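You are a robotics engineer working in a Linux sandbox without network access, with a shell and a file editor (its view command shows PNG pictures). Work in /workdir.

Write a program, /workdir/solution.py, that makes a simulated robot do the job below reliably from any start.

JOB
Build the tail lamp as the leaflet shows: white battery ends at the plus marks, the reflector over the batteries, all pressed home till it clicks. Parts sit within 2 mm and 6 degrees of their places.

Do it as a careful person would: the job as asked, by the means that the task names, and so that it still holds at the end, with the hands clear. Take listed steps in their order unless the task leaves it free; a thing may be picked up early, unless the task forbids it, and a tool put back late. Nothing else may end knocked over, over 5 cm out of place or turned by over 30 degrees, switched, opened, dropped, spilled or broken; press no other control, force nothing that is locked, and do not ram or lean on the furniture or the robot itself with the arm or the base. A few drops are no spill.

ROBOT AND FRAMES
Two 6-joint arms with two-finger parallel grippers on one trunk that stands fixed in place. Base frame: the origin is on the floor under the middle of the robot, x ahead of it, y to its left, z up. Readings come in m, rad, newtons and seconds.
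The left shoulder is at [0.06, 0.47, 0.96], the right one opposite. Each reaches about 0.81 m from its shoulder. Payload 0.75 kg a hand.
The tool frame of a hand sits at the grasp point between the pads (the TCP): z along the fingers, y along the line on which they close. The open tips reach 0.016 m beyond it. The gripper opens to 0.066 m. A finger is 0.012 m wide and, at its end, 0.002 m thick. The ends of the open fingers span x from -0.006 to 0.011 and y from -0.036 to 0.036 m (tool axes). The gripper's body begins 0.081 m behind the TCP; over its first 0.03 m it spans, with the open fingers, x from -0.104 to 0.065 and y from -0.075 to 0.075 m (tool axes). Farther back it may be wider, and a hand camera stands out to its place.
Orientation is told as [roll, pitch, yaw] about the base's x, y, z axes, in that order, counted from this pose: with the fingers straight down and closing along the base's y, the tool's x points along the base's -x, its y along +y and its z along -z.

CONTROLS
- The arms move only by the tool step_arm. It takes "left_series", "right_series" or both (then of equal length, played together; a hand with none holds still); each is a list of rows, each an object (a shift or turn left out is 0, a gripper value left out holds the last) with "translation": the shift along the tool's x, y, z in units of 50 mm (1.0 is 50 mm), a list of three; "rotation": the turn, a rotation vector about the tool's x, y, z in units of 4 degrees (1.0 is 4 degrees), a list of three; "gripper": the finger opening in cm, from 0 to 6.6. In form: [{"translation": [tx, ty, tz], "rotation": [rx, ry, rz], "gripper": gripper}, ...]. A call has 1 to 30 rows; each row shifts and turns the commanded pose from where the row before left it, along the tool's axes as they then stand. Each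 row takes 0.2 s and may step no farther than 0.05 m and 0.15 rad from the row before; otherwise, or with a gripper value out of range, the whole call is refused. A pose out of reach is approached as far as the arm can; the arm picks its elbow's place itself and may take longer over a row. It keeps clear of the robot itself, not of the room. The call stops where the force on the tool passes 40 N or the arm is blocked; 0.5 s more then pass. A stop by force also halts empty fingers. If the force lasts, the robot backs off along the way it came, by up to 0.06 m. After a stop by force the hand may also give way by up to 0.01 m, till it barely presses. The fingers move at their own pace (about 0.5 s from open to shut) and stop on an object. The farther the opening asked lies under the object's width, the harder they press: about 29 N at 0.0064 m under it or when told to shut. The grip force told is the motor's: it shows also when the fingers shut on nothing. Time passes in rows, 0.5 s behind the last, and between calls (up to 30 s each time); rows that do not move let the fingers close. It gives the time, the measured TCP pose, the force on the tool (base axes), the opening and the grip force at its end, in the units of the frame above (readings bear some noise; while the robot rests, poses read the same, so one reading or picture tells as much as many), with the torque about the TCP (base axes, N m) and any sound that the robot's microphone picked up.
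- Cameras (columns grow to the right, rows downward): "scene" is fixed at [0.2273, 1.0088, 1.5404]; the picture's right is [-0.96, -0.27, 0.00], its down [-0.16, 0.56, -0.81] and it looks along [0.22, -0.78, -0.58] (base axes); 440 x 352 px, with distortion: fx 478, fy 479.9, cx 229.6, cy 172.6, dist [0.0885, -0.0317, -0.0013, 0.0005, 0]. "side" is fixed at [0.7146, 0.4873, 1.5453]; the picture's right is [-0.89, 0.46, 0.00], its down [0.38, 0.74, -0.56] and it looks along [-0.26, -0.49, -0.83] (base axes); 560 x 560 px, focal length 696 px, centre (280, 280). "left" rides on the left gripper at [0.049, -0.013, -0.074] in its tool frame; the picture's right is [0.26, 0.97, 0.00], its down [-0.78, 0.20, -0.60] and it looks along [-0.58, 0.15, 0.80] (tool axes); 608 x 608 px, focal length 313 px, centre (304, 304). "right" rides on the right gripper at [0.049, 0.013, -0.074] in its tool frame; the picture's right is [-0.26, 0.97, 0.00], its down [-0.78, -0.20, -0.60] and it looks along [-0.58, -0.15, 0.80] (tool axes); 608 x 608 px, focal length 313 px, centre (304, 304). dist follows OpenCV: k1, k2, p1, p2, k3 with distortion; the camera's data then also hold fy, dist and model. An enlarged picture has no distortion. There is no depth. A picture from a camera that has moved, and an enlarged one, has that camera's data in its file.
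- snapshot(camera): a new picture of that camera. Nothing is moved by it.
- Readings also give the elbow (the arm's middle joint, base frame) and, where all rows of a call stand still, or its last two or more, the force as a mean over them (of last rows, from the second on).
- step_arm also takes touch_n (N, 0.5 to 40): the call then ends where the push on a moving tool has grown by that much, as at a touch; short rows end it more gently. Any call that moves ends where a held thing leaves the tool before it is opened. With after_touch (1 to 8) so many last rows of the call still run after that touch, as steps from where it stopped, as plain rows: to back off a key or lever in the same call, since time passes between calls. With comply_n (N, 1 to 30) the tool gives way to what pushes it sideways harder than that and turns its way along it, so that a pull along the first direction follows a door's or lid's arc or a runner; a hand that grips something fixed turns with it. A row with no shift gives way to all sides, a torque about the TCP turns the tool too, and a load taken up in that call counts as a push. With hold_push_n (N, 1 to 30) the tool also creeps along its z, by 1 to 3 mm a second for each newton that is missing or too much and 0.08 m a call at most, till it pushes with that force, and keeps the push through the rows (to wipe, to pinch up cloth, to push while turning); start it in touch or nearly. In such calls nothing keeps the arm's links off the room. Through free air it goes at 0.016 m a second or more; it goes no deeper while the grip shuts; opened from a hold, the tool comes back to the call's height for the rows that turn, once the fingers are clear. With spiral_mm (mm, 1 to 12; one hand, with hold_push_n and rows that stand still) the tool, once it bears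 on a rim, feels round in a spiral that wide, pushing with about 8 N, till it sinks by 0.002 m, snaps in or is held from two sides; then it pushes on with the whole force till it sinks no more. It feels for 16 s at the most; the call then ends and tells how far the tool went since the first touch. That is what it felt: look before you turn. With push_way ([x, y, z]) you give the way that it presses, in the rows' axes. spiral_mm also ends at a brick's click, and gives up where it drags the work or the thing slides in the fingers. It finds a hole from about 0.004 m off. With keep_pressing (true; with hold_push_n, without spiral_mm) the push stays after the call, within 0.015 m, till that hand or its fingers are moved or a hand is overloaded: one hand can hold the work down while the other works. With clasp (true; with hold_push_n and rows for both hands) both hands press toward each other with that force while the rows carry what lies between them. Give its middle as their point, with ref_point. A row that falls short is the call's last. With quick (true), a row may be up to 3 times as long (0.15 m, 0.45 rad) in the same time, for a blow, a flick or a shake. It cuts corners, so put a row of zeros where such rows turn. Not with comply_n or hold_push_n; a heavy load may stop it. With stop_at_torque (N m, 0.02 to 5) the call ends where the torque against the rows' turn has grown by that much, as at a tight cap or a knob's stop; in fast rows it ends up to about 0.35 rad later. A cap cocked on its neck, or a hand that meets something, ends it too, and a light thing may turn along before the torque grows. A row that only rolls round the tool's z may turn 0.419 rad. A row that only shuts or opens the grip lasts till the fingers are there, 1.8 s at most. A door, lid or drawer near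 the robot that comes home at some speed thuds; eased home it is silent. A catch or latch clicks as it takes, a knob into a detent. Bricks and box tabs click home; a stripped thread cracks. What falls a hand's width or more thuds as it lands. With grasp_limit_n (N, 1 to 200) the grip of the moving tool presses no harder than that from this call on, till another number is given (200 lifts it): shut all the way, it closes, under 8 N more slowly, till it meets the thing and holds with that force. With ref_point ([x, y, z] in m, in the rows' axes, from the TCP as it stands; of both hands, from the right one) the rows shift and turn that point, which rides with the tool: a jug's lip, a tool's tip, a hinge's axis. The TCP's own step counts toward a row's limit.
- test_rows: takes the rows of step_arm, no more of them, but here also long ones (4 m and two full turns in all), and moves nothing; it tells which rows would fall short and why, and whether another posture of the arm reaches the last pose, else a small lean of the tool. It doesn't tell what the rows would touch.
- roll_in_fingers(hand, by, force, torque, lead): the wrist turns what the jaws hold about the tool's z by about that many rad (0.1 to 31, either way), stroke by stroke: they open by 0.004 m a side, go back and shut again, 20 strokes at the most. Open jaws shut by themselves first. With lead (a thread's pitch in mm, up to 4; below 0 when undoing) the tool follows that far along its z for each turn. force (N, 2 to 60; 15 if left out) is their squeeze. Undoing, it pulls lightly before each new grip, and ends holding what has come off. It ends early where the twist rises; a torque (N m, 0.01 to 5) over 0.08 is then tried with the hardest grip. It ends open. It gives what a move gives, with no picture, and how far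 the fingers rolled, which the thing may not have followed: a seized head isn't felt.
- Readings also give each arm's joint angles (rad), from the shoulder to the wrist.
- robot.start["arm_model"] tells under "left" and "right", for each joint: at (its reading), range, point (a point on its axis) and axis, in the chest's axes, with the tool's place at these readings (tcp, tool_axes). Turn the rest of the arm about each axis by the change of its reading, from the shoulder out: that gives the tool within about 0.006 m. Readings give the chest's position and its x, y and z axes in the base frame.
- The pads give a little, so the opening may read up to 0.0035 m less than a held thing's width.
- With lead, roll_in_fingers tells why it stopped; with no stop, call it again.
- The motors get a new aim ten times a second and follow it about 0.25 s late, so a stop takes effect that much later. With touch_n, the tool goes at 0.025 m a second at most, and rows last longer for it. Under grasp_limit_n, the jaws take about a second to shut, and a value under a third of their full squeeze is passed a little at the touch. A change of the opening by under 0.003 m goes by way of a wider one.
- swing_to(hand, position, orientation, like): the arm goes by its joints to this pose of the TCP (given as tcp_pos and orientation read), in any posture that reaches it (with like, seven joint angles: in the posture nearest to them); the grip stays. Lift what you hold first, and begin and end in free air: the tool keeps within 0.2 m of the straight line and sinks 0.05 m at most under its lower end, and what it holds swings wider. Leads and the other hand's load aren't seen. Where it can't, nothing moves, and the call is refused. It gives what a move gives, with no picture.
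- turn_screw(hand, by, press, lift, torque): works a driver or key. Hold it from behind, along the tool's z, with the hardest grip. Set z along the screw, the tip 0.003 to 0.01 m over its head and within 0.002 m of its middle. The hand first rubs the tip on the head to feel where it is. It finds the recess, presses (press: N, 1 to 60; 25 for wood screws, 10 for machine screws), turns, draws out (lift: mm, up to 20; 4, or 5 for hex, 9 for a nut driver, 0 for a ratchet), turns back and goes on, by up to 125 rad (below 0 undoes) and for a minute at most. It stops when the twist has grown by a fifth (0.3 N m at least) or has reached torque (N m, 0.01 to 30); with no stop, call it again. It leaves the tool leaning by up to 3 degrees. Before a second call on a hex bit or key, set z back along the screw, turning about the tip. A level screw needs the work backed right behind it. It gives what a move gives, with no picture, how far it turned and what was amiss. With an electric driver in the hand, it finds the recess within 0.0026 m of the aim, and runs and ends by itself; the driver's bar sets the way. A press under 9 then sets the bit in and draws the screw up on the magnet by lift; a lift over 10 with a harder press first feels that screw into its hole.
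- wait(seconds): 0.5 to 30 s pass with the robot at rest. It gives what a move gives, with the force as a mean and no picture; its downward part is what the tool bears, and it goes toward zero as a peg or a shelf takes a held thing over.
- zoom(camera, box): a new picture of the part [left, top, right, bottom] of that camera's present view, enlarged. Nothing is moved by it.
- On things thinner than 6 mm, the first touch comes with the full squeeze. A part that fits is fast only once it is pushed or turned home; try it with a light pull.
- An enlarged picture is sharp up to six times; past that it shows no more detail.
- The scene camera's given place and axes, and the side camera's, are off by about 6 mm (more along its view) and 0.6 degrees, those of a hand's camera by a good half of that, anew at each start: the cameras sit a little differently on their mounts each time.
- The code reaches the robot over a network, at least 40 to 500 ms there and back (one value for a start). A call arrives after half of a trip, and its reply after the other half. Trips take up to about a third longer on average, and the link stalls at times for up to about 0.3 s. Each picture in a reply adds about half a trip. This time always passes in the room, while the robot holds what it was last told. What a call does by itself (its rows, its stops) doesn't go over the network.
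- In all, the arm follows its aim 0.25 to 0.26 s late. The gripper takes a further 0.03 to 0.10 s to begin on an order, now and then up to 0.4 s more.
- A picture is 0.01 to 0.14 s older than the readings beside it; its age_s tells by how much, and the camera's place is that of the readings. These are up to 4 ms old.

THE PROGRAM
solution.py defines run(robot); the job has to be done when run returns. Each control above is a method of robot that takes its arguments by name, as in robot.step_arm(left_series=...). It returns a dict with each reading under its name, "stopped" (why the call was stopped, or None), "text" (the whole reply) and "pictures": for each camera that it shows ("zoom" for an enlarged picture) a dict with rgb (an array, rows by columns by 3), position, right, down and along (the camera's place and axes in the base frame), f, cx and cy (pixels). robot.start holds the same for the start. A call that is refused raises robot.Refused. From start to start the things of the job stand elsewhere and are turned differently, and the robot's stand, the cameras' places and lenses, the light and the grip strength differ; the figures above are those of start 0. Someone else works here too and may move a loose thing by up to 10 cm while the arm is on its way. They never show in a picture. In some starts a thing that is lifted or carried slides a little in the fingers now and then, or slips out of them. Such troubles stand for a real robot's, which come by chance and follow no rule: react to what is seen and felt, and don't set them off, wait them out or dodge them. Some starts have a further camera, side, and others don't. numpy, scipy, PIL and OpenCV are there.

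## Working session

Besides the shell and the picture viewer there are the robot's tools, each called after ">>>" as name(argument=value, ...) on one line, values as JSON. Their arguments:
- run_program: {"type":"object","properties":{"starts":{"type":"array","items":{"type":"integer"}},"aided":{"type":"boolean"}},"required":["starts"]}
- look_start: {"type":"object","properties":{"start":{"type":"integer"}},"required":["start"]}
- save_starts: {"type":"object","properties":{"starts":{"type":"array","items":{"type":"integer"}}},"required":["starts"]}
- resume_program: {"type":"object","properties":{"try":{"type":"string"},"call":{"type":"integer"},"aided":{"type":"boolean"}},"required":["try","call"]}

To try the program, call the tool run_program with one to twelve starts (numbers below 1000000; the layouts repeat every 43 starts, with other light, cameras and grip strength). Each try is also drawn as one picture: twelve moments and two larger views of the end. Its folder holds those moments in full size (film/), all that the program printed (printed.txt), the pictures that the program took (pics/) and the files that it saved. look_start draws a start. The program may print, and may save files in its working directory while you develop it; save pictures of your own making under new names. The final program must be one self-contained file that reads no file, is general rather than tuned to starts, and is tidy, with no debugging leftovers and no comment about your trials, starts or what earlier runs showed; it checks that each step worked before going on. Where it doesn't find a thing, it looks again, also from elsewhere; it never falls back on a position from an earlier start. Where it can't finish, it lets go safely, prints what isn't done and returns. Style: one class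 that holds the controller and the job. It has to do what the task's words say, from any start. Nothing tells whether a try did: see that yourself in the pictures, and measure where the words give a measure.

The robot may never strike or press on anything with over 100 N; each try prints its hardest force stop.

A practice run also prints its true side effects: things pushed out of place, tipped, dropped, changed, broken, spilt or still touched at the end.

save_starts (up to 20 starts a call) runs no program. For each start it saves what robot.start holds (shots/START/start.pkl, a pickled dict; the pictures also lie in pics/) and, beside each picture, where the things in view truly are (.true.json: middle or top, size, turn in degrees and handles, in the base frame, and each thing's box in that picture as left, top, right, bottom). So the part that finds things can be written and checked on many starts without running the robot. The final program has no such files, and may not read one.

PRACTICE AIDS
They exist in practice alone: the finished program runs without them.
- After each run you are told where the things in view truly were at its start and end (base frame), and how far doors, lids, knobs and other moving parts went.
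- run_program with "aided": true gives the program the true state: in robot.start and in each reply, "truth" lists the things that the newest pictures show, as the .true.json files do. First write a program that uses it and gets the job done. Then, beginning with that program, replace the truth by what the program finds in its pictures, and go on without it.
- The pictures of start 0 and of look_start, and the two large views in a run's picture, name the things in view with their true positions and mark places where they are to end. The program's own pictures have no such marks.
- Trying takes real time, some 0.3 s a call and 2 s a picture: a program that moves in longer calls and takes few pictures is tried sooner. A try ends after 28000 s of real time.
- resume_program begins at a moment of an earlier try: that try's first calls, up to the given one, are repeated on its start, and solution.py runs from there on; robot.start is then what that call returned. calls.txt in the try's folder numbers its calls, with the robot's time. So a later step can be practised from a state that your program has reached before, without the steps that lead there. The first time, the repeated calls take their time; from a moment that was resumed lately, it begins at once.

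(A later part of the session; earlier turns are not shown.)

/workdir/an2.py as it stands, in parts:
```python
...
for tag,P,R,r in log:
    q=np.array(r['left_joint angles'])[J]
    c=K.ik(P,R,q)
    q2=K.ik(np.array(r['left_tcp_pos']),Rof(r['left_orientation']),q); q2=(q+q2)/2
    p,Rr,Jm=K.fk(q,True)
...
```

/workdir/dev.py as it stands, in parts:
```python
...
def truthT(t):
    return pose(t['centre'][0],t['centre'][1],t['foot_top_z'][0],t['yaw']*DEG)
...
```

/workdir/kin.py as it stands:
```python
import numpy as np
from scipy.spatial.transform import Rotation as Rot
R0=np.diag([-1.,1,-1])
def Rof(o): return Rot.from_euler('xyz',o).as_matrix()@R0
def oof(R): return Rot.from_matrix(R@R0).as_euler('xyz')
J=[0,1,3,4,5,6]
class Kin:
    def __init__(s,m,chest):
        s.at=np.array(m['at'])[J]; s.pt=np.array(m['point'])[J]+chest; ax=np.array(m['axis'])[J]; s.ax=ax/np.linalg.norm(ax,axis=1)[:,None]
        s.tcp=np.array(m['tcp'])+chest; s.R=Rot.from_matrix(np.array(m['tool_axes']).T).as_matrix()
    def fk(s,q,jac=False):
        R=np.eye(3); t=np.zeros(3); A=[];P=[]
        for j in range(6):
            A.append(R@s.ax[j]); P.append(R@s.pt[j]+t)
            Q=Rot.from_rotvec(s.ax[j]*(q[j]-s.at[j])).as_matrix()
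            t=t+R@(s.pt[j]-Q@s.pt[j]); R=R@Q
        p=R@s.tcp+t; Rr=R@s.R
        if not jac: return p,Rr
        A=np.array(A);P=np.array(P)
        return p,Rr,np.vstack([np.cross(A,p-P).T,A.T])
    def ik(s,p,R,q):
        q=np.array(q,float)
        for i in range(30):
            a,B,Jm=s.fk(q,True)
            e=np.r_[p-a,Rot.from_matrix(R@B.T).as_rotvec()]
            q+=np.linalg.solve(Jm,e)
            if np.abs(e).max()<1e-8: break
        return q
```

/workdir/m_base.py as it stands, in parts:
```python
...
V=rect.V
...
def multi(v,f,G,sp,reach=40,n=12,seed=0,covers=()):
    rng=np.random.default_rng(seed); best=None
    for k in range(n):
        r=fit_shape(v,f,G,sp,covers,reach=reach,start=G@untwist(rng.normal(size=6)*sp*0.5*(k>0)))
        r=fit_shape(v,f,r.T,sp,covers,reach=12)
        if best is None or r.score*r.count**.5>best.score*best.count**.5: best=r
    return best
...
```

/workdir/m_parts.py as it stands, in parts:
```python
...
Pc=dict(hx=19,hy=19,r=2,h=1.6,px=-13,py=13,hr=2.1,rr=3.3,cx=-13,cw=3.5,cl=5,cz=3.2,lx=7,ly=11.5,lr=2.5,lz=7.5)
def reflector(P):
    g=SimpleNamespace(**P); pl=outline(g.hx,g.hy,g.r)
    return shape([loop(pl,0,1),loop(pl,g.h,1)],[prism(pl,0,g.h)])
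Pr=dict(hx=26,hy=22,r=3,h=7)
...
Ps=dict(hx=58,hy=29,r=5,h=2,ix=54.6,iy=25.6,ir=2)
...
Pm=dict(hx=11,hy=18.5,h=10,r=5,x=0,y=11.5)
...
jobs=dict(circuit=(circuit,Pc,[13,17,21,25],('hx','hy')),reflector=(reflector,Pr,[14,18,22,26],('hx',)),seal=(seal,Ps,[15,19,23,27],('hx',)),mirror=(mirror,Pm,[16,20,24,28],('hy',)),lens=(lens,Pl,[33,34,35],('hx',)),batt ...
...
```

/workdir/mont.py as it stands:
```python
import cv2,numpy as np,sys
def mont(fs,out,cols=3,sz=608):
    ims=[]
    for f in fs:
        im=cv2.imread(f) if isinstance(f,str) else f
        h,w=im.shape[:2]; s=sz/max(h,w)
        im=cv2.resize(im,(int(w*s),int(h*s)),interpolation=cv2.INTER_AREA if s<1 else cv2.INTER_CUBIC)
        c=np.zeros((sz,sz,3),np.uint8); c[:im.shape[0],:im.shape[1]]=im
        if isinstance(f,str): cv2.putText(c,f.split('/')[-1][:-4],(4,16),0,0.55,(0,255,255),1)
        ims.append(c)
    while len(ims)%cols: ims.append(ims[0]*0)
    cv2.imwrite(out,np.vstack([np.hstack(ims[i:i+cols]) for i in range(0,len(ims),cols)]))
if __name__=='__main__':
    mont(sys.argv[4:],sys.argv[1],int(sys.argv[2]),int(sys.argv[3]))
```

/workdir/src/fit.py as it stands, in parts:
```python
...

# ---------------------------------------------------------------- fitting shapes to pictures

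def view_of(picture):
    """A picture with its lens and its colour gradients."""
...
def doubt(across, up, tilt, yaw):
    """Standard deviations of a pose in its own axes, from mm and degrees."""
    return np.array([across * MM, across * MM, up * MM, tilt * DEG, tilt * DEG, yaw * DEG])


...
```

View /workdir/v/a.png

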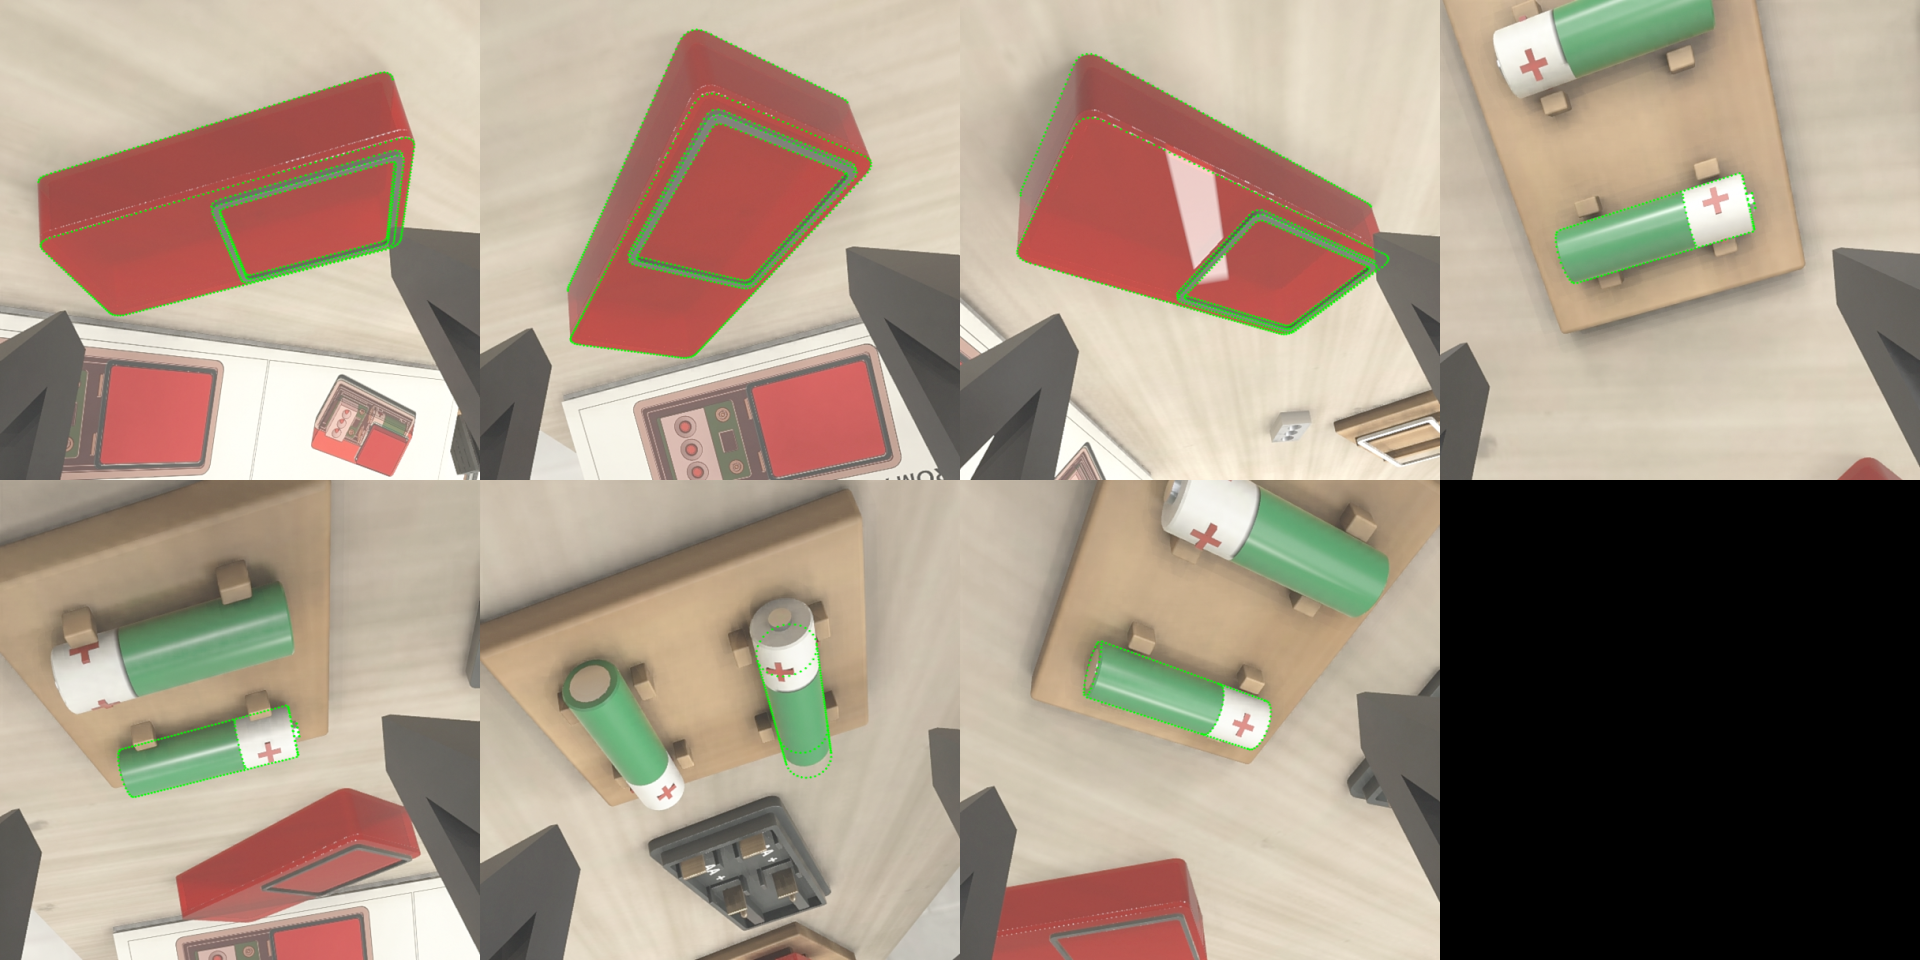

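```bash
cd /workdir; cat > kerr.py <<'E'
from m_parts import *
from kin import *
Pc.update(r=1.5,hr=2,rr=3.4,cx=-12.5,cz=3.3,lx=6); Pr.update(r=2); Ps.update(ix=54.27,iy=25.27,ir=1.8); Pm.update(r=5.15)
import os
if not os.path.exists('Tall.pkl'):
    out={i:T for i,T in enumerate(Tb)}
    for name in('circuit','reflector','seal','mirror'):
        build,P,idx,fix=jobs[name]; f=build(P)
        for i in idx:
            v=view_of(V[i][3]); G=inv(v.read@C)@truthT(V[i][2]); out[i]=multi(v,f,G,doubt(8,6,2,3),reach=100,n=16).T
    pickle.dump(out,open('Tall.pkl','wb'))
Tall=pickle.load(open('Tall.pkl','rb'))
s=pickle.load(open('shots/16/start.pkl','rb'))
K=Kin(s['arm_model']['left'],np.array([0,0,.96]))
v0=view_of(s['pictures']['left']); M=inv(frame(Rof(s['left_orientation']),s['left_tcp_pos']))@v0.read
names=sorted(set(V[i][1] for i in Tall))
Q={}
for i in Tall:
    A=view_of(V[i][3]).read@inv(M); Q[i]=K.ik(A[:3,3],A[:3,:3],np.array(V[i][4]['left_joint angles'])[J])
def grav(q):
    p,R,Jm=K.fk(q,True); return Jm
def res(x,mode):
    out=[]
    for i,T in Tall.items():
        q=Q[i]; dq=x[:6].copy()
        if mode:
            a=q[1]+.197; b=q[1]+q[2]; Jm=grav(q)
            dq+=x[27:33]*Jm[2]
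        p,R=K.fk(q+dq); k=names.index(V[i][1]); o=x[12+3*k:15+3*k]
        W=truthT(V[i][2])@pose(o[0],o[1],0,o[2])
        out.append(twist(inv(W)@frame(R,p)@M@untwist(x[6:12])@T))
    return np.array(out)
sc=np.array([MM]*3+[DEG]*3)
for mode in(0,1):
    pr=np.r_[[.05]*6,[.003]*3,[.006]*3,[.0004,.0004,.006]*5,[.1]*6]
    r=least_squares(lambda x:np.r_[(res(x,mode)/sc/[1,1,1,.3,.3,.3]).ravel(),x/pr],np.zeros(33),x_scale=pr)
    print('dq deg',r.x[:6]/DEG,'mount',r.x[6:12]/sc,'flex',r.x[27:]/DEG); e=res(r.x,mode)/sc; print('rms',e.std(0))
    if mode:
      for i,a in zip(Tall,e): print(i,a,Q[i])
E
python3 kerr.py
```

```text
dq deg [ 0.68  0.52 -1.11 -2.35  1.77 -2.85] mount [-1.55 -0.39 -2.67  0.38  0.05  0.11] flex [0. 0. 0. 0. 0. 0.]
rms [0.63 0.43 0.82 0.33 0.5  0.05]
dq deg [ 0.66  1.12 -1.83 -2.31  1.77 -2.9 ] mount [-1.56 -0.22 -2.71  0.36  0.05  0.11] flex [ 0.    1.25 -2.84 -0.15  0.87  0.  ]
rms [0.48 0.41 0.53 0.32 0.5  0.05]
0 [ 0.27  0.69 -0.72  0.2   0.08  0.05] [ 1.03  0.87  0.98 -0.05  1.57 -0.19]
1 [-0.54 -0.31 -0.43 -0.26 -0.01  0.04] [ 0.92  0.35  2.03  0.33  0.4  -0.59]
2 [-0.18  0.09 -0.54 -0.08 -0.06 -0.02] [ 1.14  0.41  1.85 -0.39  0.7   1.06]
3 [ 0.   -0.15 -0.54 -0.12  0.34  0.09] [0.86 0.68 1.34 0.25 1.25 1.11]
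4 [ 0.04  0.04 -0.13 -0.09  0.05 -0.01] [ 1.34  0.69  1.52 -0.66  1.15  2.02]
5 [ 0.09  0.34  0.12 -0.39  0.    0.01] [ 0.7   0.53  1.76 -2.46 -0.86  1.38]
6 [ 0.87  0.64 -0.04 -0.33  0.09 -0.06] [ 0.75  0.78  1.22 -2.75 -1.39  1.  ]
7 [ 0.7   0.16 -0.38 -0.43  0.36 -0.05] [ 1.01  0.79  1.12 -0.04  1.43  2.93]
8 [ 0.66 -0.   -0.07 -0.16  0.34 -0.04] [ 1.15  0.84  1.07 -0.26  1.49  2.34]
9 [ 0.73  0.29 -0.58  0.27  0.57 -0.06] [ 1.03  1.03  0.71 -0.05  1.69 -0.19]
10 [-0.17  0.57 -0.64  0.26  0.37  0.02] [ 1.01  0.8   1.18 -0.05  1.46 -0.2 ]
11 [ 0.21 -0.08 -0.19 -0.1   0.04 -0.02] [ 1.32  0.78  1.37 -0.66  1.18  1.98]
12 [-0.39 -0.01 -0.07 -0.08  0.07 -0.02] [ 1.33  0.62  1.67 -0.7   1.08  2.08]
13 [ 0.21 -0.16 -0.43 -1.36  1.65  0.1 ] [ 0.84  0.32  1.96 -0.07  1.14 -0.2 ]
17 [ 0.48  0.9   0.66  0.1  -0.12  0.01] [ 0.42 -0.07  2.84 -1.12 -0.45  0.53]
21 [ 0.25 -0.87 -0.17  0.14  0.05  0.09] [ 1.31  0.24  2.28 -0.75  0.95  2.35]
25 [-0.3   0.02 -0.1   0.04  0.27  0.01] [ 0.97 -0.07  2.54 -0.49  0.45  1.05]
14 [ 0.06 -0.25 -0.65  0.22  0.51  0.07] [ 0.87  0.47  1.69 -0.06  1.25 -0.19]
18 [ 0.57  0.37  0.32 -0.04 -0.07  0.02] [ 0.61  0.06  2.68 -0.94 -0.36  0.53]
22 [ 0.31 -0.25 -0.15  0.2   0.02  0.13] [ 1.28  0.37  2.05 -0.72  1.01  2.25]
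26 [-0.14  0.14 -0.73  0.24 -0.03  0.  ] [ 0.99  0.09  2.33 -0.46  0.49  1.03]
15 [-0.14 -0.09  0.39  0.42  0.08  0.07] [ 0.67  0.47  1.69 -0.11  1.25 -0.36]
19 [-0.76  0.76  1.32  0.03 -0.    0.  ] [ 0.19  0.1   2.59 -1.54 -0.52  0.77]
23 [ 0.08 -0.58  0.89  0.14 -0.05  0.05] [ 1.07  0.3   2.18 -0.83  0.88  2.17]
27 [-0.62  0.05  0.76  0.14  0.07  0.07] [ 0.69  0.06  2.36 -0.28  0.43  0.57]
16 [-0.73  0.64  0.31 -0.09 -1.85 -0.02] [ 0.63  0.85  1.06 -0.11  1.49 -0.43]
20 [-0.72  0.41  0.59  0.05 -0.09 -0.02] [ 0.29  0.4   2.16 -1.71 -0.47  1.06]
24 [-0.7   0.09  0.55 -0.11 -0.07 -0.1 ] [ 0.9   0.56  1.78 -0.81  0.88  1.94]
28 [-0.6   0.66  0.3   0.02 -0.2   0.01] [ 0.62  0.39  1.93 -0.19  0.51  0.42]
```

```bash
cd /workdir; cat > solution.py <<'E'
import numpy as np, cv2, pickle
from scipy.spatial.transform import Rotation as Rot
R0=np.diag([-1.,1,-1])
def Rof(o): return Rot.from_euler('xyz',o).as_matrix()@R0
def oof(R): return Rot.from_matrix(R@R0).as_euler('xyz')
def run(robot):
    out=[]
    strip=lambda r:{k:v for k,v in r.items() if k not in('pictures','truth','text')}
    robot.swing_to(hand='right',position=[0.25,-0.3,1.0],orientation=[0,0,0])
    robot.swing_to(hand='left',position=[0.33,0.33,0.9],orientation=[0,0.5,0])
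    robot.swing_to(hand='right',position=[0.33,-0.15,0.9],orientation=[0,0.5,0])
    for g in (6.6,4.4,2.2,0):
        r=robot.step_arm(left_series=[{'gripper':g}],right_series=[{'gripper':g}])
        r=robot.wait(seconds=0.5)
        print(r['left_width'],r['right_width'],r['left_grasp_force'])
        for h in('left','right'):
            out.append((h,'full',robot.snapshot(camera=h)['pictures'][h],strip(r)))
            out.append((h,'zoom',robot.zoom(camera=h,box=[154,130,454,430])['pictures']['zoom'],strip(r)))
    robot.step_arm(left_series=[{'gripper':3}],right_series=[{'gripper':6.6}])
    robot.swing_to(hand='right',position=[0.33,-0.13,0.9],orientation=list(oof(Rot.from_euler('ZY',[90,-60],degrees=True).as_matrix()@R0)))
    for yaw in(0,-1.57,-0.8):
        r=robot.swing_to(hand='left',position=[0.33,0.05,0.9],orientation=[0,0,yaw])
        r=robot.wait(seconds=0.5)
        p=robot.snapshot(camera='right')['pictures']['right']
        d=np.array(r['left_tcp_pos'])+[0,0,0.025]-p['position']; u=304+313*np.array([d@p['right'],d@p['down']])/(d@p['along']); u=np.clip(u,90,518)
        out.append(('x','zoom',robot.zoom(camera='right',box=[int(u[0]-90),int(u[1]-90),int(u[0]+90),int(u[1]+90)])['pictures']['zoom'],strip(r)))
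    pickle.dump(out,open('views.pkl','wb'))
E
```

```text
(no output)
```

>>> run_program(starts=[16])

```text
start 16: the program ran to its end; ended at 38 s after 41 calls; force stops 0; side effects: none; picture: runs/007_start16/film.png
truly, at the start (base frame, m): lamp base middle [0.326, 0.064, 0.749], turned 109.0 degrees; mirror block middle [0.469, 0.212, 0.745], turned -13.0 degrees; white seal middle [0.367, 0.263, 0.759], turned -62.0 degrees; green battery middle [0.322, -0.076, 0.757], turned -77.0 degrees; green battery middle [0.366, -0.066, 0.757], turned 103.0 degrees; circuit board middle [0.277, 0.253, 0.763], turned -62.0 degrees; red lens middle [0.502, -0.019, 0.753], turned -41.0 degrees; red reflector middle [0.307, 0.197, 0.761], turned -62.0 degrees; ribbed board middle [0.344, -0.071, 0.748], turned -77.0 degrees; dome nut middle [0.526, 0.433, 0.756], turned -90.0 degrees; ribbed board middle [0.335, 0.246, 0.749], turned -62.0 degrees; amber reflector middle [0.63, 0.433, 0.78], turned 0.0 degrees; pedal end plate middle [0.576, 0.465, 0.759], turned -90.0 degrees; dome nut middle [0.526, 0.497, 0.756], turned -90.0 degrees; peg board middle [0.608, 0.465, 0.752], turned -90.0 degrees; amber reflector middle [0.63, 0.497, 0.78], turned 0.0 degrees
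truly, at the end (base frame, m): lamp base middle [0.326, 0.064, 0.749], turned 109.0 degrees; mirror block middle [0.469, 0.212, 0.745], turned -13.0 degrees; white seal middle [0.367, 0.263, 0.759], turned -62.0 degrees; green battery middle [0.322, -0.076, 0.757], turned -77.0 degrees; green battery middle [0.366, -0.066, 0.757], turned 103.0 degrees; circuit board middle [0.277, 0.253, 0.763], turned -62.0 degrees; red lens middle [0.502, -0.019, 0.753], turned -41.0 degrees; red reflector middle [0.307, 0.197, 0.761], turned -62.0 degrees; ribbed board middle [0.344, -0.071, 0.748], turned -77.0 degrees; ribbed board middle [0.335, 0.246, 0.749], turned -62.0 degrees; leaflet middle [0.699, 0.092, 0.873], turned -87.0 degrees; dome nut middle [0.526, 0.433, 0.756], turned -90.0 degrees
0.0659 0.066 0.1
0.0442 0.0439 0.1
0.0219 0.0221 0.0
0.0 0.0 26.2
```

```bash
cd /workdir; python3 -c "
import pickle,mont,numpy as np
V=pickle.load(open('runs/007_start16/views.pkl','rb'))
b=[(255*(v[2]['rgb'][...,::-1]/255.)**.6).astype('uint8') for v in V]
mont.mont([b[i] for i in (0,1,9,12,16,17)],'v/a.png',3,608)
"
```

```text
(no output)
```

View /workdir/v/a.png

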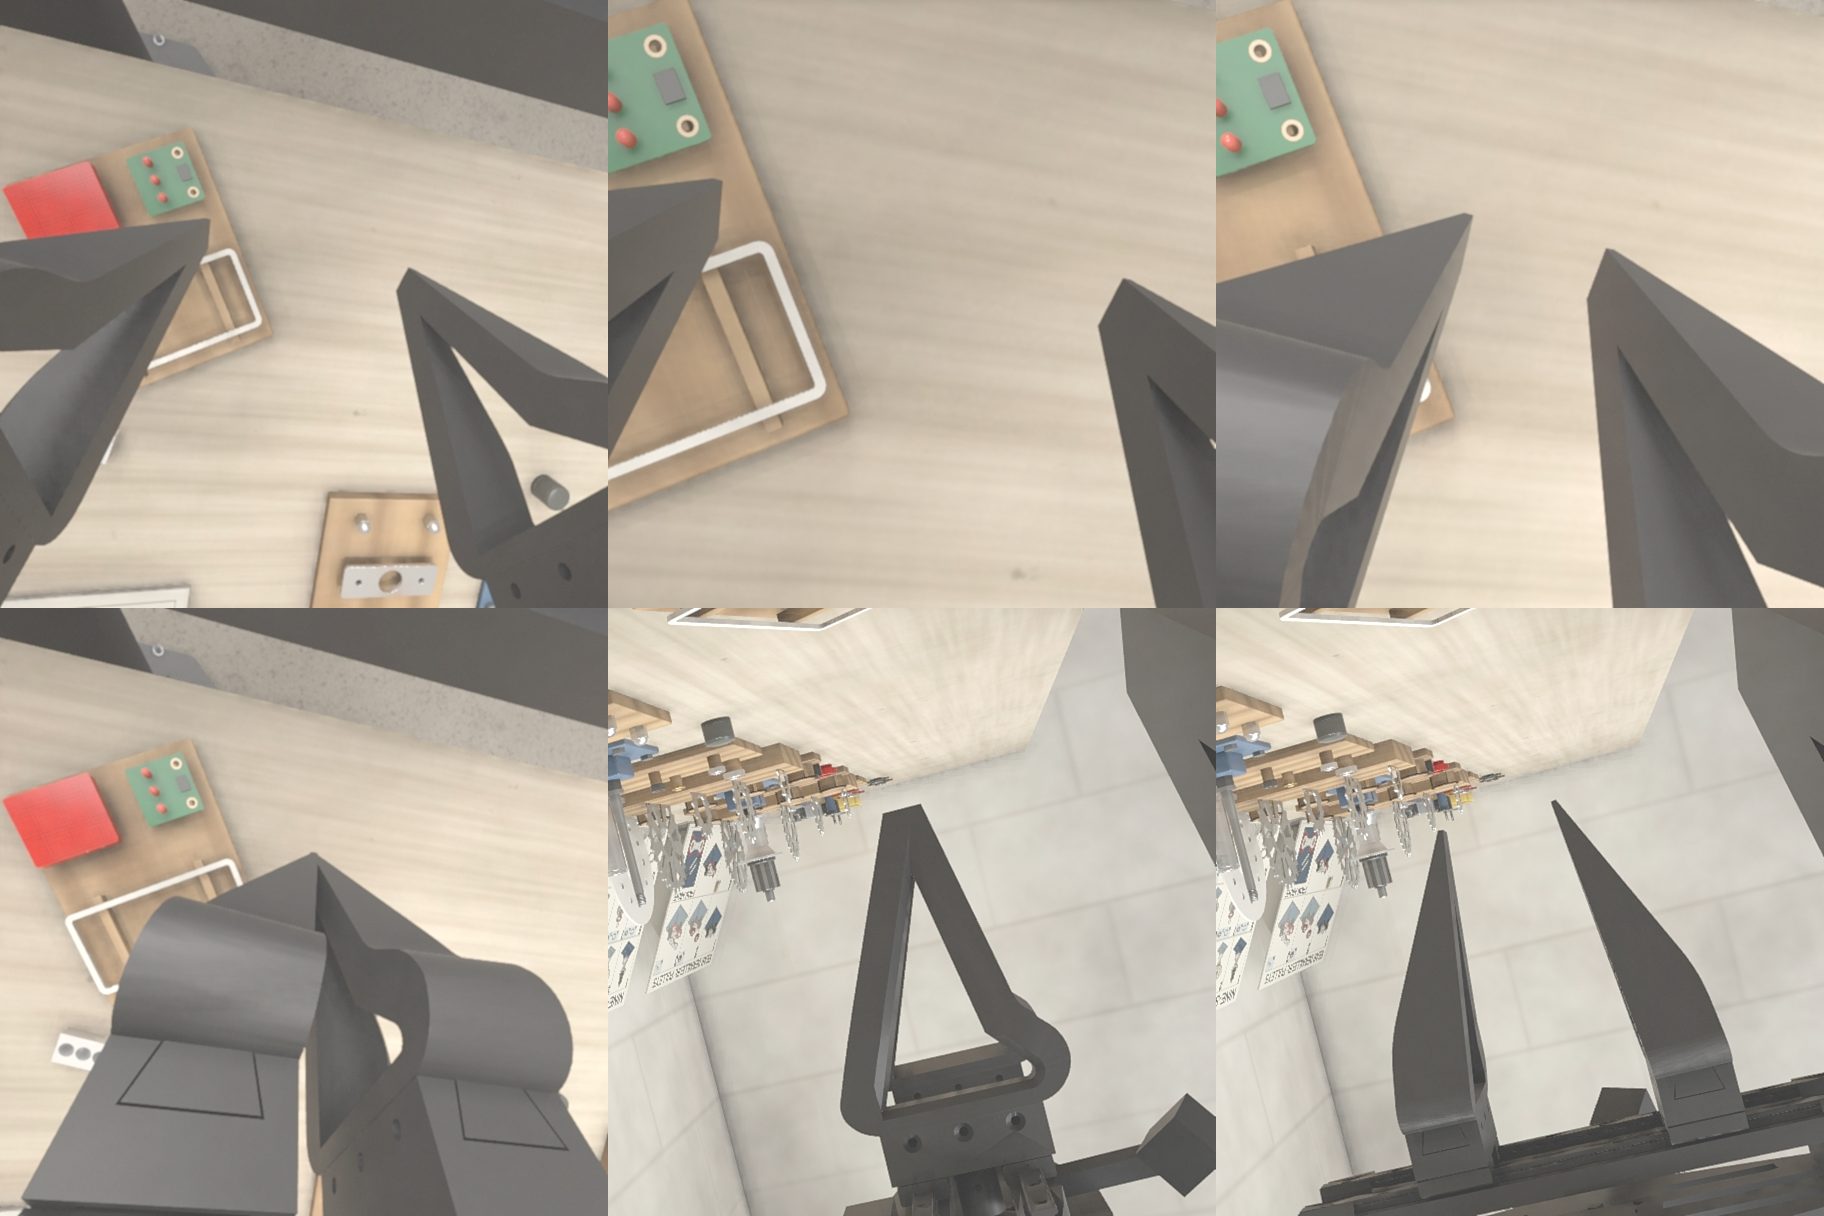

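```bash
cd /workdir; cat > m_fing.py <<'E'
from dev import *
from kin import Rof
F=pickle.load(open('runs/007_start16/views.pkl','rb'))
def mountof(h,v,r): return inv(frame(Rof(r[h+'_orientation']),r[h+'_tcp_pos']))@v.read
if __name__=='__main__':
    h,_,p,r=F[0]; v=view_of(p); M=mountof(h,v,r); print(M*[1,1,1,1000])
    M=M@untwist(np.r_[np.array([-1.56,-.22,-2.71])*MM,np.array([.36,.05,.11])*DEG])
    for name,u,y in [('LA',(209,220),-33),('LB',(207,250),-33),('RA',(411,268),33),('RB',(397,292),33),('Lback',(72,512),-33),('Rback',(450,545),33),('Lapex',(183,265),-33),('Rapex',(421,316),33),('Lfront',(85,280),-33),('Rfront',(555,376),33),('Lhole',(52,515),-33),('Rhole',(478,552),33),('Lh2',(40,348),-33),('Rh2',(525,424),33),('Lend',(45,545),-33),('Lc',(0,265),-33)]:
        d=M[:3,:3]@np.r_[(np.array(u)-v.centre)/v.f,1]; t=(y*MM-M[1,3])/d[1]; print(name,(M[:3,3]+t*d)/MM)
E
python3 m_fing.py
```

```text
[[   0.26   -0.78   -0.58   47.85]
 [   0.97    0.21    0.15  -13.24]
 [  -0.     -0.6     0.8   -73.46]
 [   0.      0.      0.   1000.  ]]
LA [  8.37 -33.    13.8 ]
LB [ -2.32 -33.    14.94]
RA [ 8.06 33.   15.45]
RB [-2.43 33.   16.17]
Lback [ -4.66 -33.   -58.06]
Rback [-17.12  33.   -53.5 ]
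Lapex [  7.11 -33.   -11.03]
Rapex [ 2.73 33.   -3.7 ]
Lfront [ 26.18 -33.   -47.17]
Rfront [ 22.3   33.   -42.59]
Lhole [  1.12 -33.   -60.42]
Rhole [ -9.76  33.   -56.59]
Lh2 [ 23.8  -33.   -55.02]
Rh2 [ 12.94  33.   -45.16]
Lend [ -1.64 -33.   -62.56]
Lc [ 33.22 -33.   -56.08]
```

```bash
cd /workdir; ls -la . src runs; cat src/geom.py src/shapes.py src/fit.py
```

```text
.:
total 100
drwxr-xr-x  8 agent agent 4096 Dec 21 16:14 .
drwxr-xr-x 22 root  root  4096 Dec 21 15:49 ..
-rw-r--r--  1 agent agent 4854 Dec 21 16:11 Tall.pkl
-rw-r--r--  1 agent agent 2202 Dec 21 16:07 Tb.pkl
-rw-r--r--  1 agent agent 3347 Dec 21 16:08 Tb2.pkl
-rw-r--r--  1 agent agent  553 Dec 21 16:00 an1.py
-rw-r--r--  1 agent agent 1155 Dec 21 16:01 an2.py
-rw-r--r--  1 agent agent 2898 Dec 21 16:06 dev.py
-rw-r--r--  1 agent agent 1775 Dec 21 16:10 kerr.py
-rw-r--r--  1 agent agent 1190 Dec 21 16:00 kin.py
-rw-r--r--  1 agent agent  584 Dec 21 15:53 lst.py
-rw-r--r--  1 agent agent 2777 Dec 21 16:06 m_base.py
-rw-r--r--  1 agent agent  534 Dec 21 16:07 m_base2.py
-rw-r--r--  1 agent agent  843 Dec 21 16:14 m_fing.py
-rw-r--r--  1 agent agent 3271 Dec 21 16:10 m_parts.py
-rw-r--r--  1 agent agent  703 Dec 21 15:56 mont.py
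drwxr-xr-x  2 agent agent 4096 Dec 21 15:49 pics
-rw-r--r--  1 agent agent 1252 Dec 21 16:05 rect.py
drwxr-xr-x  8 agent agent 4096 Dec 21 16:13 runs
drwxr-xr-x 22 agent agent 4096 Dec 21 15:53 shots
-rw-r--r--  1 agent agent 1783 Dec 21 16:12 solution.py
drwxr-xr-x  2 agent agent 4096 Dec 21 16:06 src
drwxr-xr-x  3 agent agent 4096 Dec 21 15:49 start0
drwxr-xr-x  2 agent agent 4096 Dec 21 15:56 v

runs:
total 32
drwxr-xr-x 8 agent agent 4096 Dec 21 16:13 .
drwxr-xr-x 8 agent agent 4096 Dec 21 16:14 ..
drwxr-xr-x 3 agent agent 4096 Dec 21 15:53 002_start1
drwxr-xr-x 4 agent agent 4096 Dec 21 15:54 003_start11
drwxr-xr-x 4 agent agent 4096 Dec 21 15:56 004_start11
drwxr-xr-x 4 agent agent 4096 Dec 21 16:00 005_start16
drwxr-xr-x 4 agent agent 4096 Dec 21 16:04 006_start16
drwxr-xr-x 4 agent agent 4096 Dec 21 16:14 007_start16

src:
total 24
drwxr-xr-x 2 agent agent 4096 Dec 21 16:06 .
drwxr-xr-x 8 agent agent 4096 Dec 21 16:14 ..
-rw-r--r-- 1 agent agent 5912 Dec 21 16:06 fit.py
-rw-r--r-- 1 agent agent 1247 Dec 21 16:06 geom.py
-rw-r--r-- 1 agent agent 3606 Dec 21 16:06 shapes.py
from types import SimpleNamespace

import cv2
import numpy as np
from scipy.spatial.transform import Rotation

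MM = 1e-3
DEG = np.pi / 180
UP = np.array([0.0, 0.0, 1.0])


# ---------------------------------------------------------------- poses

def pose(x=0.0, y=0.0, z=0.0, yaw=0.0, pitch=0.0, roll=0.0):
    T = np.eye(4)
    T[:3, :3] = Rotation.from_euler("xyz", [roll, pitch, yaw]).as_matrix()
    T[:3, 3] = x, y, z
    return T


def frame(axes, origin):
    T = np.eye(4)
    T[:3, :3] = Rotation.from_matrix(axes).as_matrix()
    T[:3, 3] = origin
    return T


def inv(T):
    S = np.eye(4)
    S[:3, :3] = T[:3, :3].T
    S[:3, 3] = -T[:3, :3].T @ T[:3, 3]
    return S


def carry(T, points):
    return np.asarray(points) @ T[:3, :3].T + T[:3, 3]


def twist(T):
    """The shift and the rotation vector of a pose."""
    return np.r_[T[:3, 3], Rotation.from_matrix(T[:3, :3]).as_rotvec()]


def untwist(v):
    T = np.eye(4)
    T[:3, :3] = Rotation.from_rotvec(v[3:]).as_matrix()
    T[:3, 3] = v[:3]
    return T


def yaw_of(T):
    return np.arctan2(T[1, 0], T[0, 0])


def wrap(angle):
    return (angle + np.pi) % (2 * np.pi) - np.pi


def unit(v):
    return v / np.maximum(np.linalg.norm(v, axis=-1, keepdims=True), 1e-12)
from geom import *

# ---------------------------------------------------------------- shapes (given in mm)

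def outline(half_x, half_y, radius=0.0, x=0.0, y=0.0):
    """A rectangle with rounded corners, counter-clockwise."""
    points = []
    for k, (sx, sy) in enumerate([(1, 1), (-1, 1), (-1, -1), (1, -1)]):
        for a in (k + np.linspace(0, 1, 4 if radius else 1)) * np.pi / 2:
            points.append([x + sx * (half_x - radius) + radius * np.cos(a),
                           y + sy * (half_y - radius) + radius * np.sin(a)])
    return np.array(points)


def disc(radius, x=0.0, y=0.0, count=20):
    a = np.arange(count) * 2 * np.pi / count
    radius = radius / np.cos(np.pi / count)
    return np.c_[x + radius * np.cos(a), y + radius * np.sin(a)]


def pieces(length, spacing):
    return max(1, int(round(length / spacing)))


def line(a, b, spacing=1.5):
    """Edge samples, as rows of point and direction."""
    a, b = np.asarray(a, float), np.asarray(b, float)
    n = pieces(np.linalg.norm(b - a), spacing)
    points = a + np.outer((np.arange(n) + 0.5) / n, b - a)
    return np.c_[points * MM, np.tile(unit(b - a), (n, 1))]


def loop(polygon, z, spacing=1.5):
    corners = np.c_[polygon, np.full(len(polygon), z)]
    return np.vstack([line(a, b, spacing) for a, b in zip(corners, np.roll(corners, -1, 0))])


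def posts(polygon, z0, z1):
    return np.vstack([line([x, y, z0], [x, y, z1]) for x, y in polygon])


def prism(polygon, z0, z1):
    """A convex solid, as rows of outward normal and offset."""
    along = unit(np.roll(polygon, -1, 0) - polygon)
    normals = np.c_[along[:, 1], -along[:, 0], np.zeros(len(polygon))]
    sides = np.c_[normals, (normals[:, :2] * polygon).sum(1) * MM]
    return np.vstack([sides, [0, 0, 1, z1 * MM], [0, 0, -1, -z0 * MM]])


def fence(outer, inner, z0, z1, x=0.0):
    """The four solids of a rectangular wall."""
    (ox, oy), (ix, iy) = outer, inner
    return ([prism(outline((ox - ix) / 2, iy, x=x + s * (ox + ix) / 2), z0, z1) for s in (1, -1)]
            + [prism(outline(ix, (oy - iy) / 2, x=x, y=s * (oy + iy) / 2), z0, z1) for s in (1, -1)])


def rod(a, b, radius):
    """A cylinder, whose outline depends on the point of view."""
    edge = line(a, b, 1.0)
    return np.c_[edge, np.full(len(edge), radius * MM)]


def shape(edges, solids, rods=()):
    return SimpleNamespace(edges=np.vstack(edges), solids=list(solids),
                           rods=np.vstack(rods) if len(rods) else np.zeros((0, 7)))


def moved(form, T):
    def lines(rows):
        return np.c_[carry(T, rows[:, :3]), rows[:, 3:6] @ T[:3, :3].T, rows[:, 6:]]

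    def planes(rows):
        normals = rows[:, :3] @ T[:3, :3].T
        return np.c_[normals, rows[:, 3] + normals @ T[:3, 3]]

    return SimpleNamespace(edges=lines(form.edges), rods=lines(form.rods),
                           solids=[planes(s) for s in form.solids])


def joined(forms):
    return shape([f.edges for f in forms], [s for f in forms for s in f.solids],
                 [f.rods for f in forms])


def hidden(points, eye, solids, margin=0.0):
    """Which points have a solid between them and the eye."""
    out = np.zeros(len(points), bool)
    rays = points - eye
    reach = 1 - 0.5 * MM / np.linalg.norm(rays, axis=1)
    for solid in solids:
        slope = rays @ solid[:, :3].T
        slope[np.abs(slope) < 1e-12] = 1e-12
        t = (solid[:, 3] + margin - solid[:, :3] @ eye) / slope
        enter = np.where(slope < 0, t, 0).max(1)
        leave = np.where(slope > 0, t, np.inf).min(1)
        out |= enter < np.minimum(leave, reach)
    return out
from shapes import *

# ---------------------------------------------------------------- fitting shapes to pictures

def view_of(picture):
    """A picture with its lens and its colour gradients."""
    rgb = picture["rgb"]
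    soft = cv2.GaussianBlur(np.sqrt(rgb.astype(np.float32) / 255 + 0.02), (0, 0), 0.9)
    return SimpleNamespace(
        rgb=rgb, f=picture["f"], centre=np.array([picture["cx"], picture["cy"]]) - 0.5,
        size=np.array(rgb.shape[1::-1]),
        read=frame(np.c_[picture["right"], picture["down"], picture["along"]], picture["position"]),
        gx=cv2.Sobel(soft, cv2.CV_32F, 1, 0, scale=1 / 8), gy=cv2.Sobel(soft, cv2.CV_32F, 0, 1, scale=1 / 8))


def project(view, points):
    return view.f * points[..., :2] / np.maximum(points[..., 2:], 1e-3) + view.centre


def lookup(image, pixels):
    pixels = np.ascontiguousarray(pixels, np.float32)
    return cv2.remap(image, pixels, None, cv2.INTER_LINEAR, borderMode=cv2.BORDER_REPLICATE)


def visible_edges(view, form, T, covers=()):
    """The edge samples of a shape at T (camera frame) that the view shows."""
    eye = inv(T)[:3, 3]
    rows = [form.edges]
    if len(form.rods):
        middle, axis, radius = form.rods[:, :3], form.rods[:, 3:6], form.rods[:, 6:]
        out = eye - middle
        out -= axis * (out * axis).sum(1, keepdims=True)
        sine = np.minimum(radius / np.linalg.norm(out, axis=1, keepdims=True), 1)
        for side in (1, -1):
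            way = unit(out) * sine + side * np.cross(axis, unit(out)) * np.sqrt(1 - sine ** 2)
            rows.append(np.c_[middle + radius * way, axis])
    rows = np.vstack(rows)
    seen = carry(T, rows[:, :3])
    pixels = project(view, seen)
    keep = (seen[:, 2] > 0.02) & (pixels > 4).all(1) & (pixels < view.size - 5).all(1)
    keep &= np.abs((unit(rows[:, :3] - eye) * rows[:, 3:]).sum(1)) < 0.95
    keep[keep] = ~hidden(seen[keep], np.zeros(3), covers, 0.7 * MM)
    keep[keep] = ~hidden(rows[keep, :3], eye, form.solids, -0.12 * MM)
    return rows[keep], keep


def edge_geometry(view, rows, T):
    """Each sample's pixel, its normal, and how a twist of the shape moves it along that."""
    seen = carry(T, rows[:, :3])
    pixels = project(view, seen)
    along = unit(project(view, seen + 1e-4 * rows[:, 3:] @ T[:3, :3].T) - pixels)
    normals = np.c_[along[:, 1], -along[:, 0]]
    pull = np.c_[normals, -(normals * seen[:, :2]).sum(1) / seen[:, 2]] * view.f / seen[:, 2:]
    pull = pull @ T[:3, :3]
    return pixels, normals, np.c_[pull, np.cross(rows[:, :3], pull)]


def edge_peaks(view, pixels, normals, reach, count=5):
    """Offsets and strengths of the picture's edges along each normal."""
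    steps = np.arange(-reach - 1, reach + 2)
    across = pixels[:, None] + steps[:, None] * normals[:, None]
    along = np.c_[-normals[:, 1], normals[:, 0]][:, None]
    gx = sum(lookup(view.gx, across + s * along) for s in (-1.5, 0, 1.5)) / 3
    gy = sum(lookup(view.gy, across + s * along) for s in (-1.5, 0, 1.5)) / 3
    nx, ny = normals[:, None, None, 0], normals[:, None, None, 1]
    power = np.linalg.norm(gx * nx + gy * ny, axis=2)
    skew = np.linalg.norm(gy * nx - gx * ny, axis=2)
    left, middle, right = power[:, :-2], power[:, 1:-1], power[:, 2:]
    clean = np.maximum(middle - 1.5 * skew[:, 1:-1], 0)
    strength = np.where((middle > left) & (middle >= right), clean ** 2 / (clean + 0.006) / (clean + 0.02), 0)
    offset = steps[1:-1] + 0.5 * (left - right) / np.minimum(left - 2 * middle + right, -1e-9)
    best = np.argsort(-strength, axis=1)[:, :count]
    return np.take_along_axis(offset, best, 1), np.take_along_axis(strength, best, 1)


def doubt(across, up, tilt, yaw):
    """Standard deviations of a pose in its own axes, from mm and degrees."""
    return np.array([across * MM, across * MM, up * MM, tilt * DEG, tilt * DEG, yaw * DEG])


def fit_shape(view, form, guess, spread, covers=(), reach=12, start=None):
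    """Move a shape from its guessed pose (camera frame) onto the picture's edges."""
    T = (guess if start is None else start).copy()
    prior = np.diag(1 / spread ** 2)
    result = SimpleNamespace(T=T, score=0.0, count=0, error=spread)
    for stage, span in enumerate([reach, max(reach // 2, 4), 4]):
        rows, _ = visible_edges(view, form, T, covers)
        if len(rows) < 15:
            return result
        pixels, normals, moves = edge_geometry(view, rows, T)
        offset, strength = edge_peaks(view, pixels, normals, span)
        away = twist(inv(guess) @ T)
        step = np.zeros(6)
        widths = np.geomspace(span / 3.5, max(span / 8, 0.6), 7)
        if stage == 0:
            grid = np.arange(-span, span + 1, 1.5)
            shifts = np.stack(np.meshgrid(grid, grid), -1).reshape(-1, 2)
            bins = np.arange(-2 * span, 2 * span + 1)
            table = (strength[:, :, None] * np.exp(-0.5 * ((offset[:, :, None] - bins) / 1.5) ** 2)).max(1)
            index = np.rint(shifts @ normals.T).astype(int) + 2 * span
            votes = table[np.arange(len(rows)), index].sum(1) * (1 - 0.1 * (shifts ** 2).sum(1) / span ** 2)
            wanted = normals @ shifts[votes.argmax()]
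            step = np.linalg.solve(0.05 * moves.T @ moves + prior, 0.05 * moves.T @ wanted)
        for width in widths:
            miss = offset - (moves @ step)[:, None]
            weight = strength * np.exp(-0.5 * (miss / width) ** 2)
            weight /= weight.sum(1, keepdims=True) + 0.25
            trust = 0.15 / width ** 2
            normal = trust * (moves * weight.sum(1)[:, None]).T @ moves + prior
            step = np.linalg.solve(normal, trust * moves.T @ (weight * offset).sum(1) - prior @ away)
        T = T @ untwist(step)
    miss = offset - (moves @ step)[:, None]
    return SimpleNamespace(T=T, score=(strength * np.exp(-0.5 * miss ** 2)).max(1).mean(), count=len(rows),
                           error=np.sqrt(np.diag(np.linalg.inv(normal))))
```

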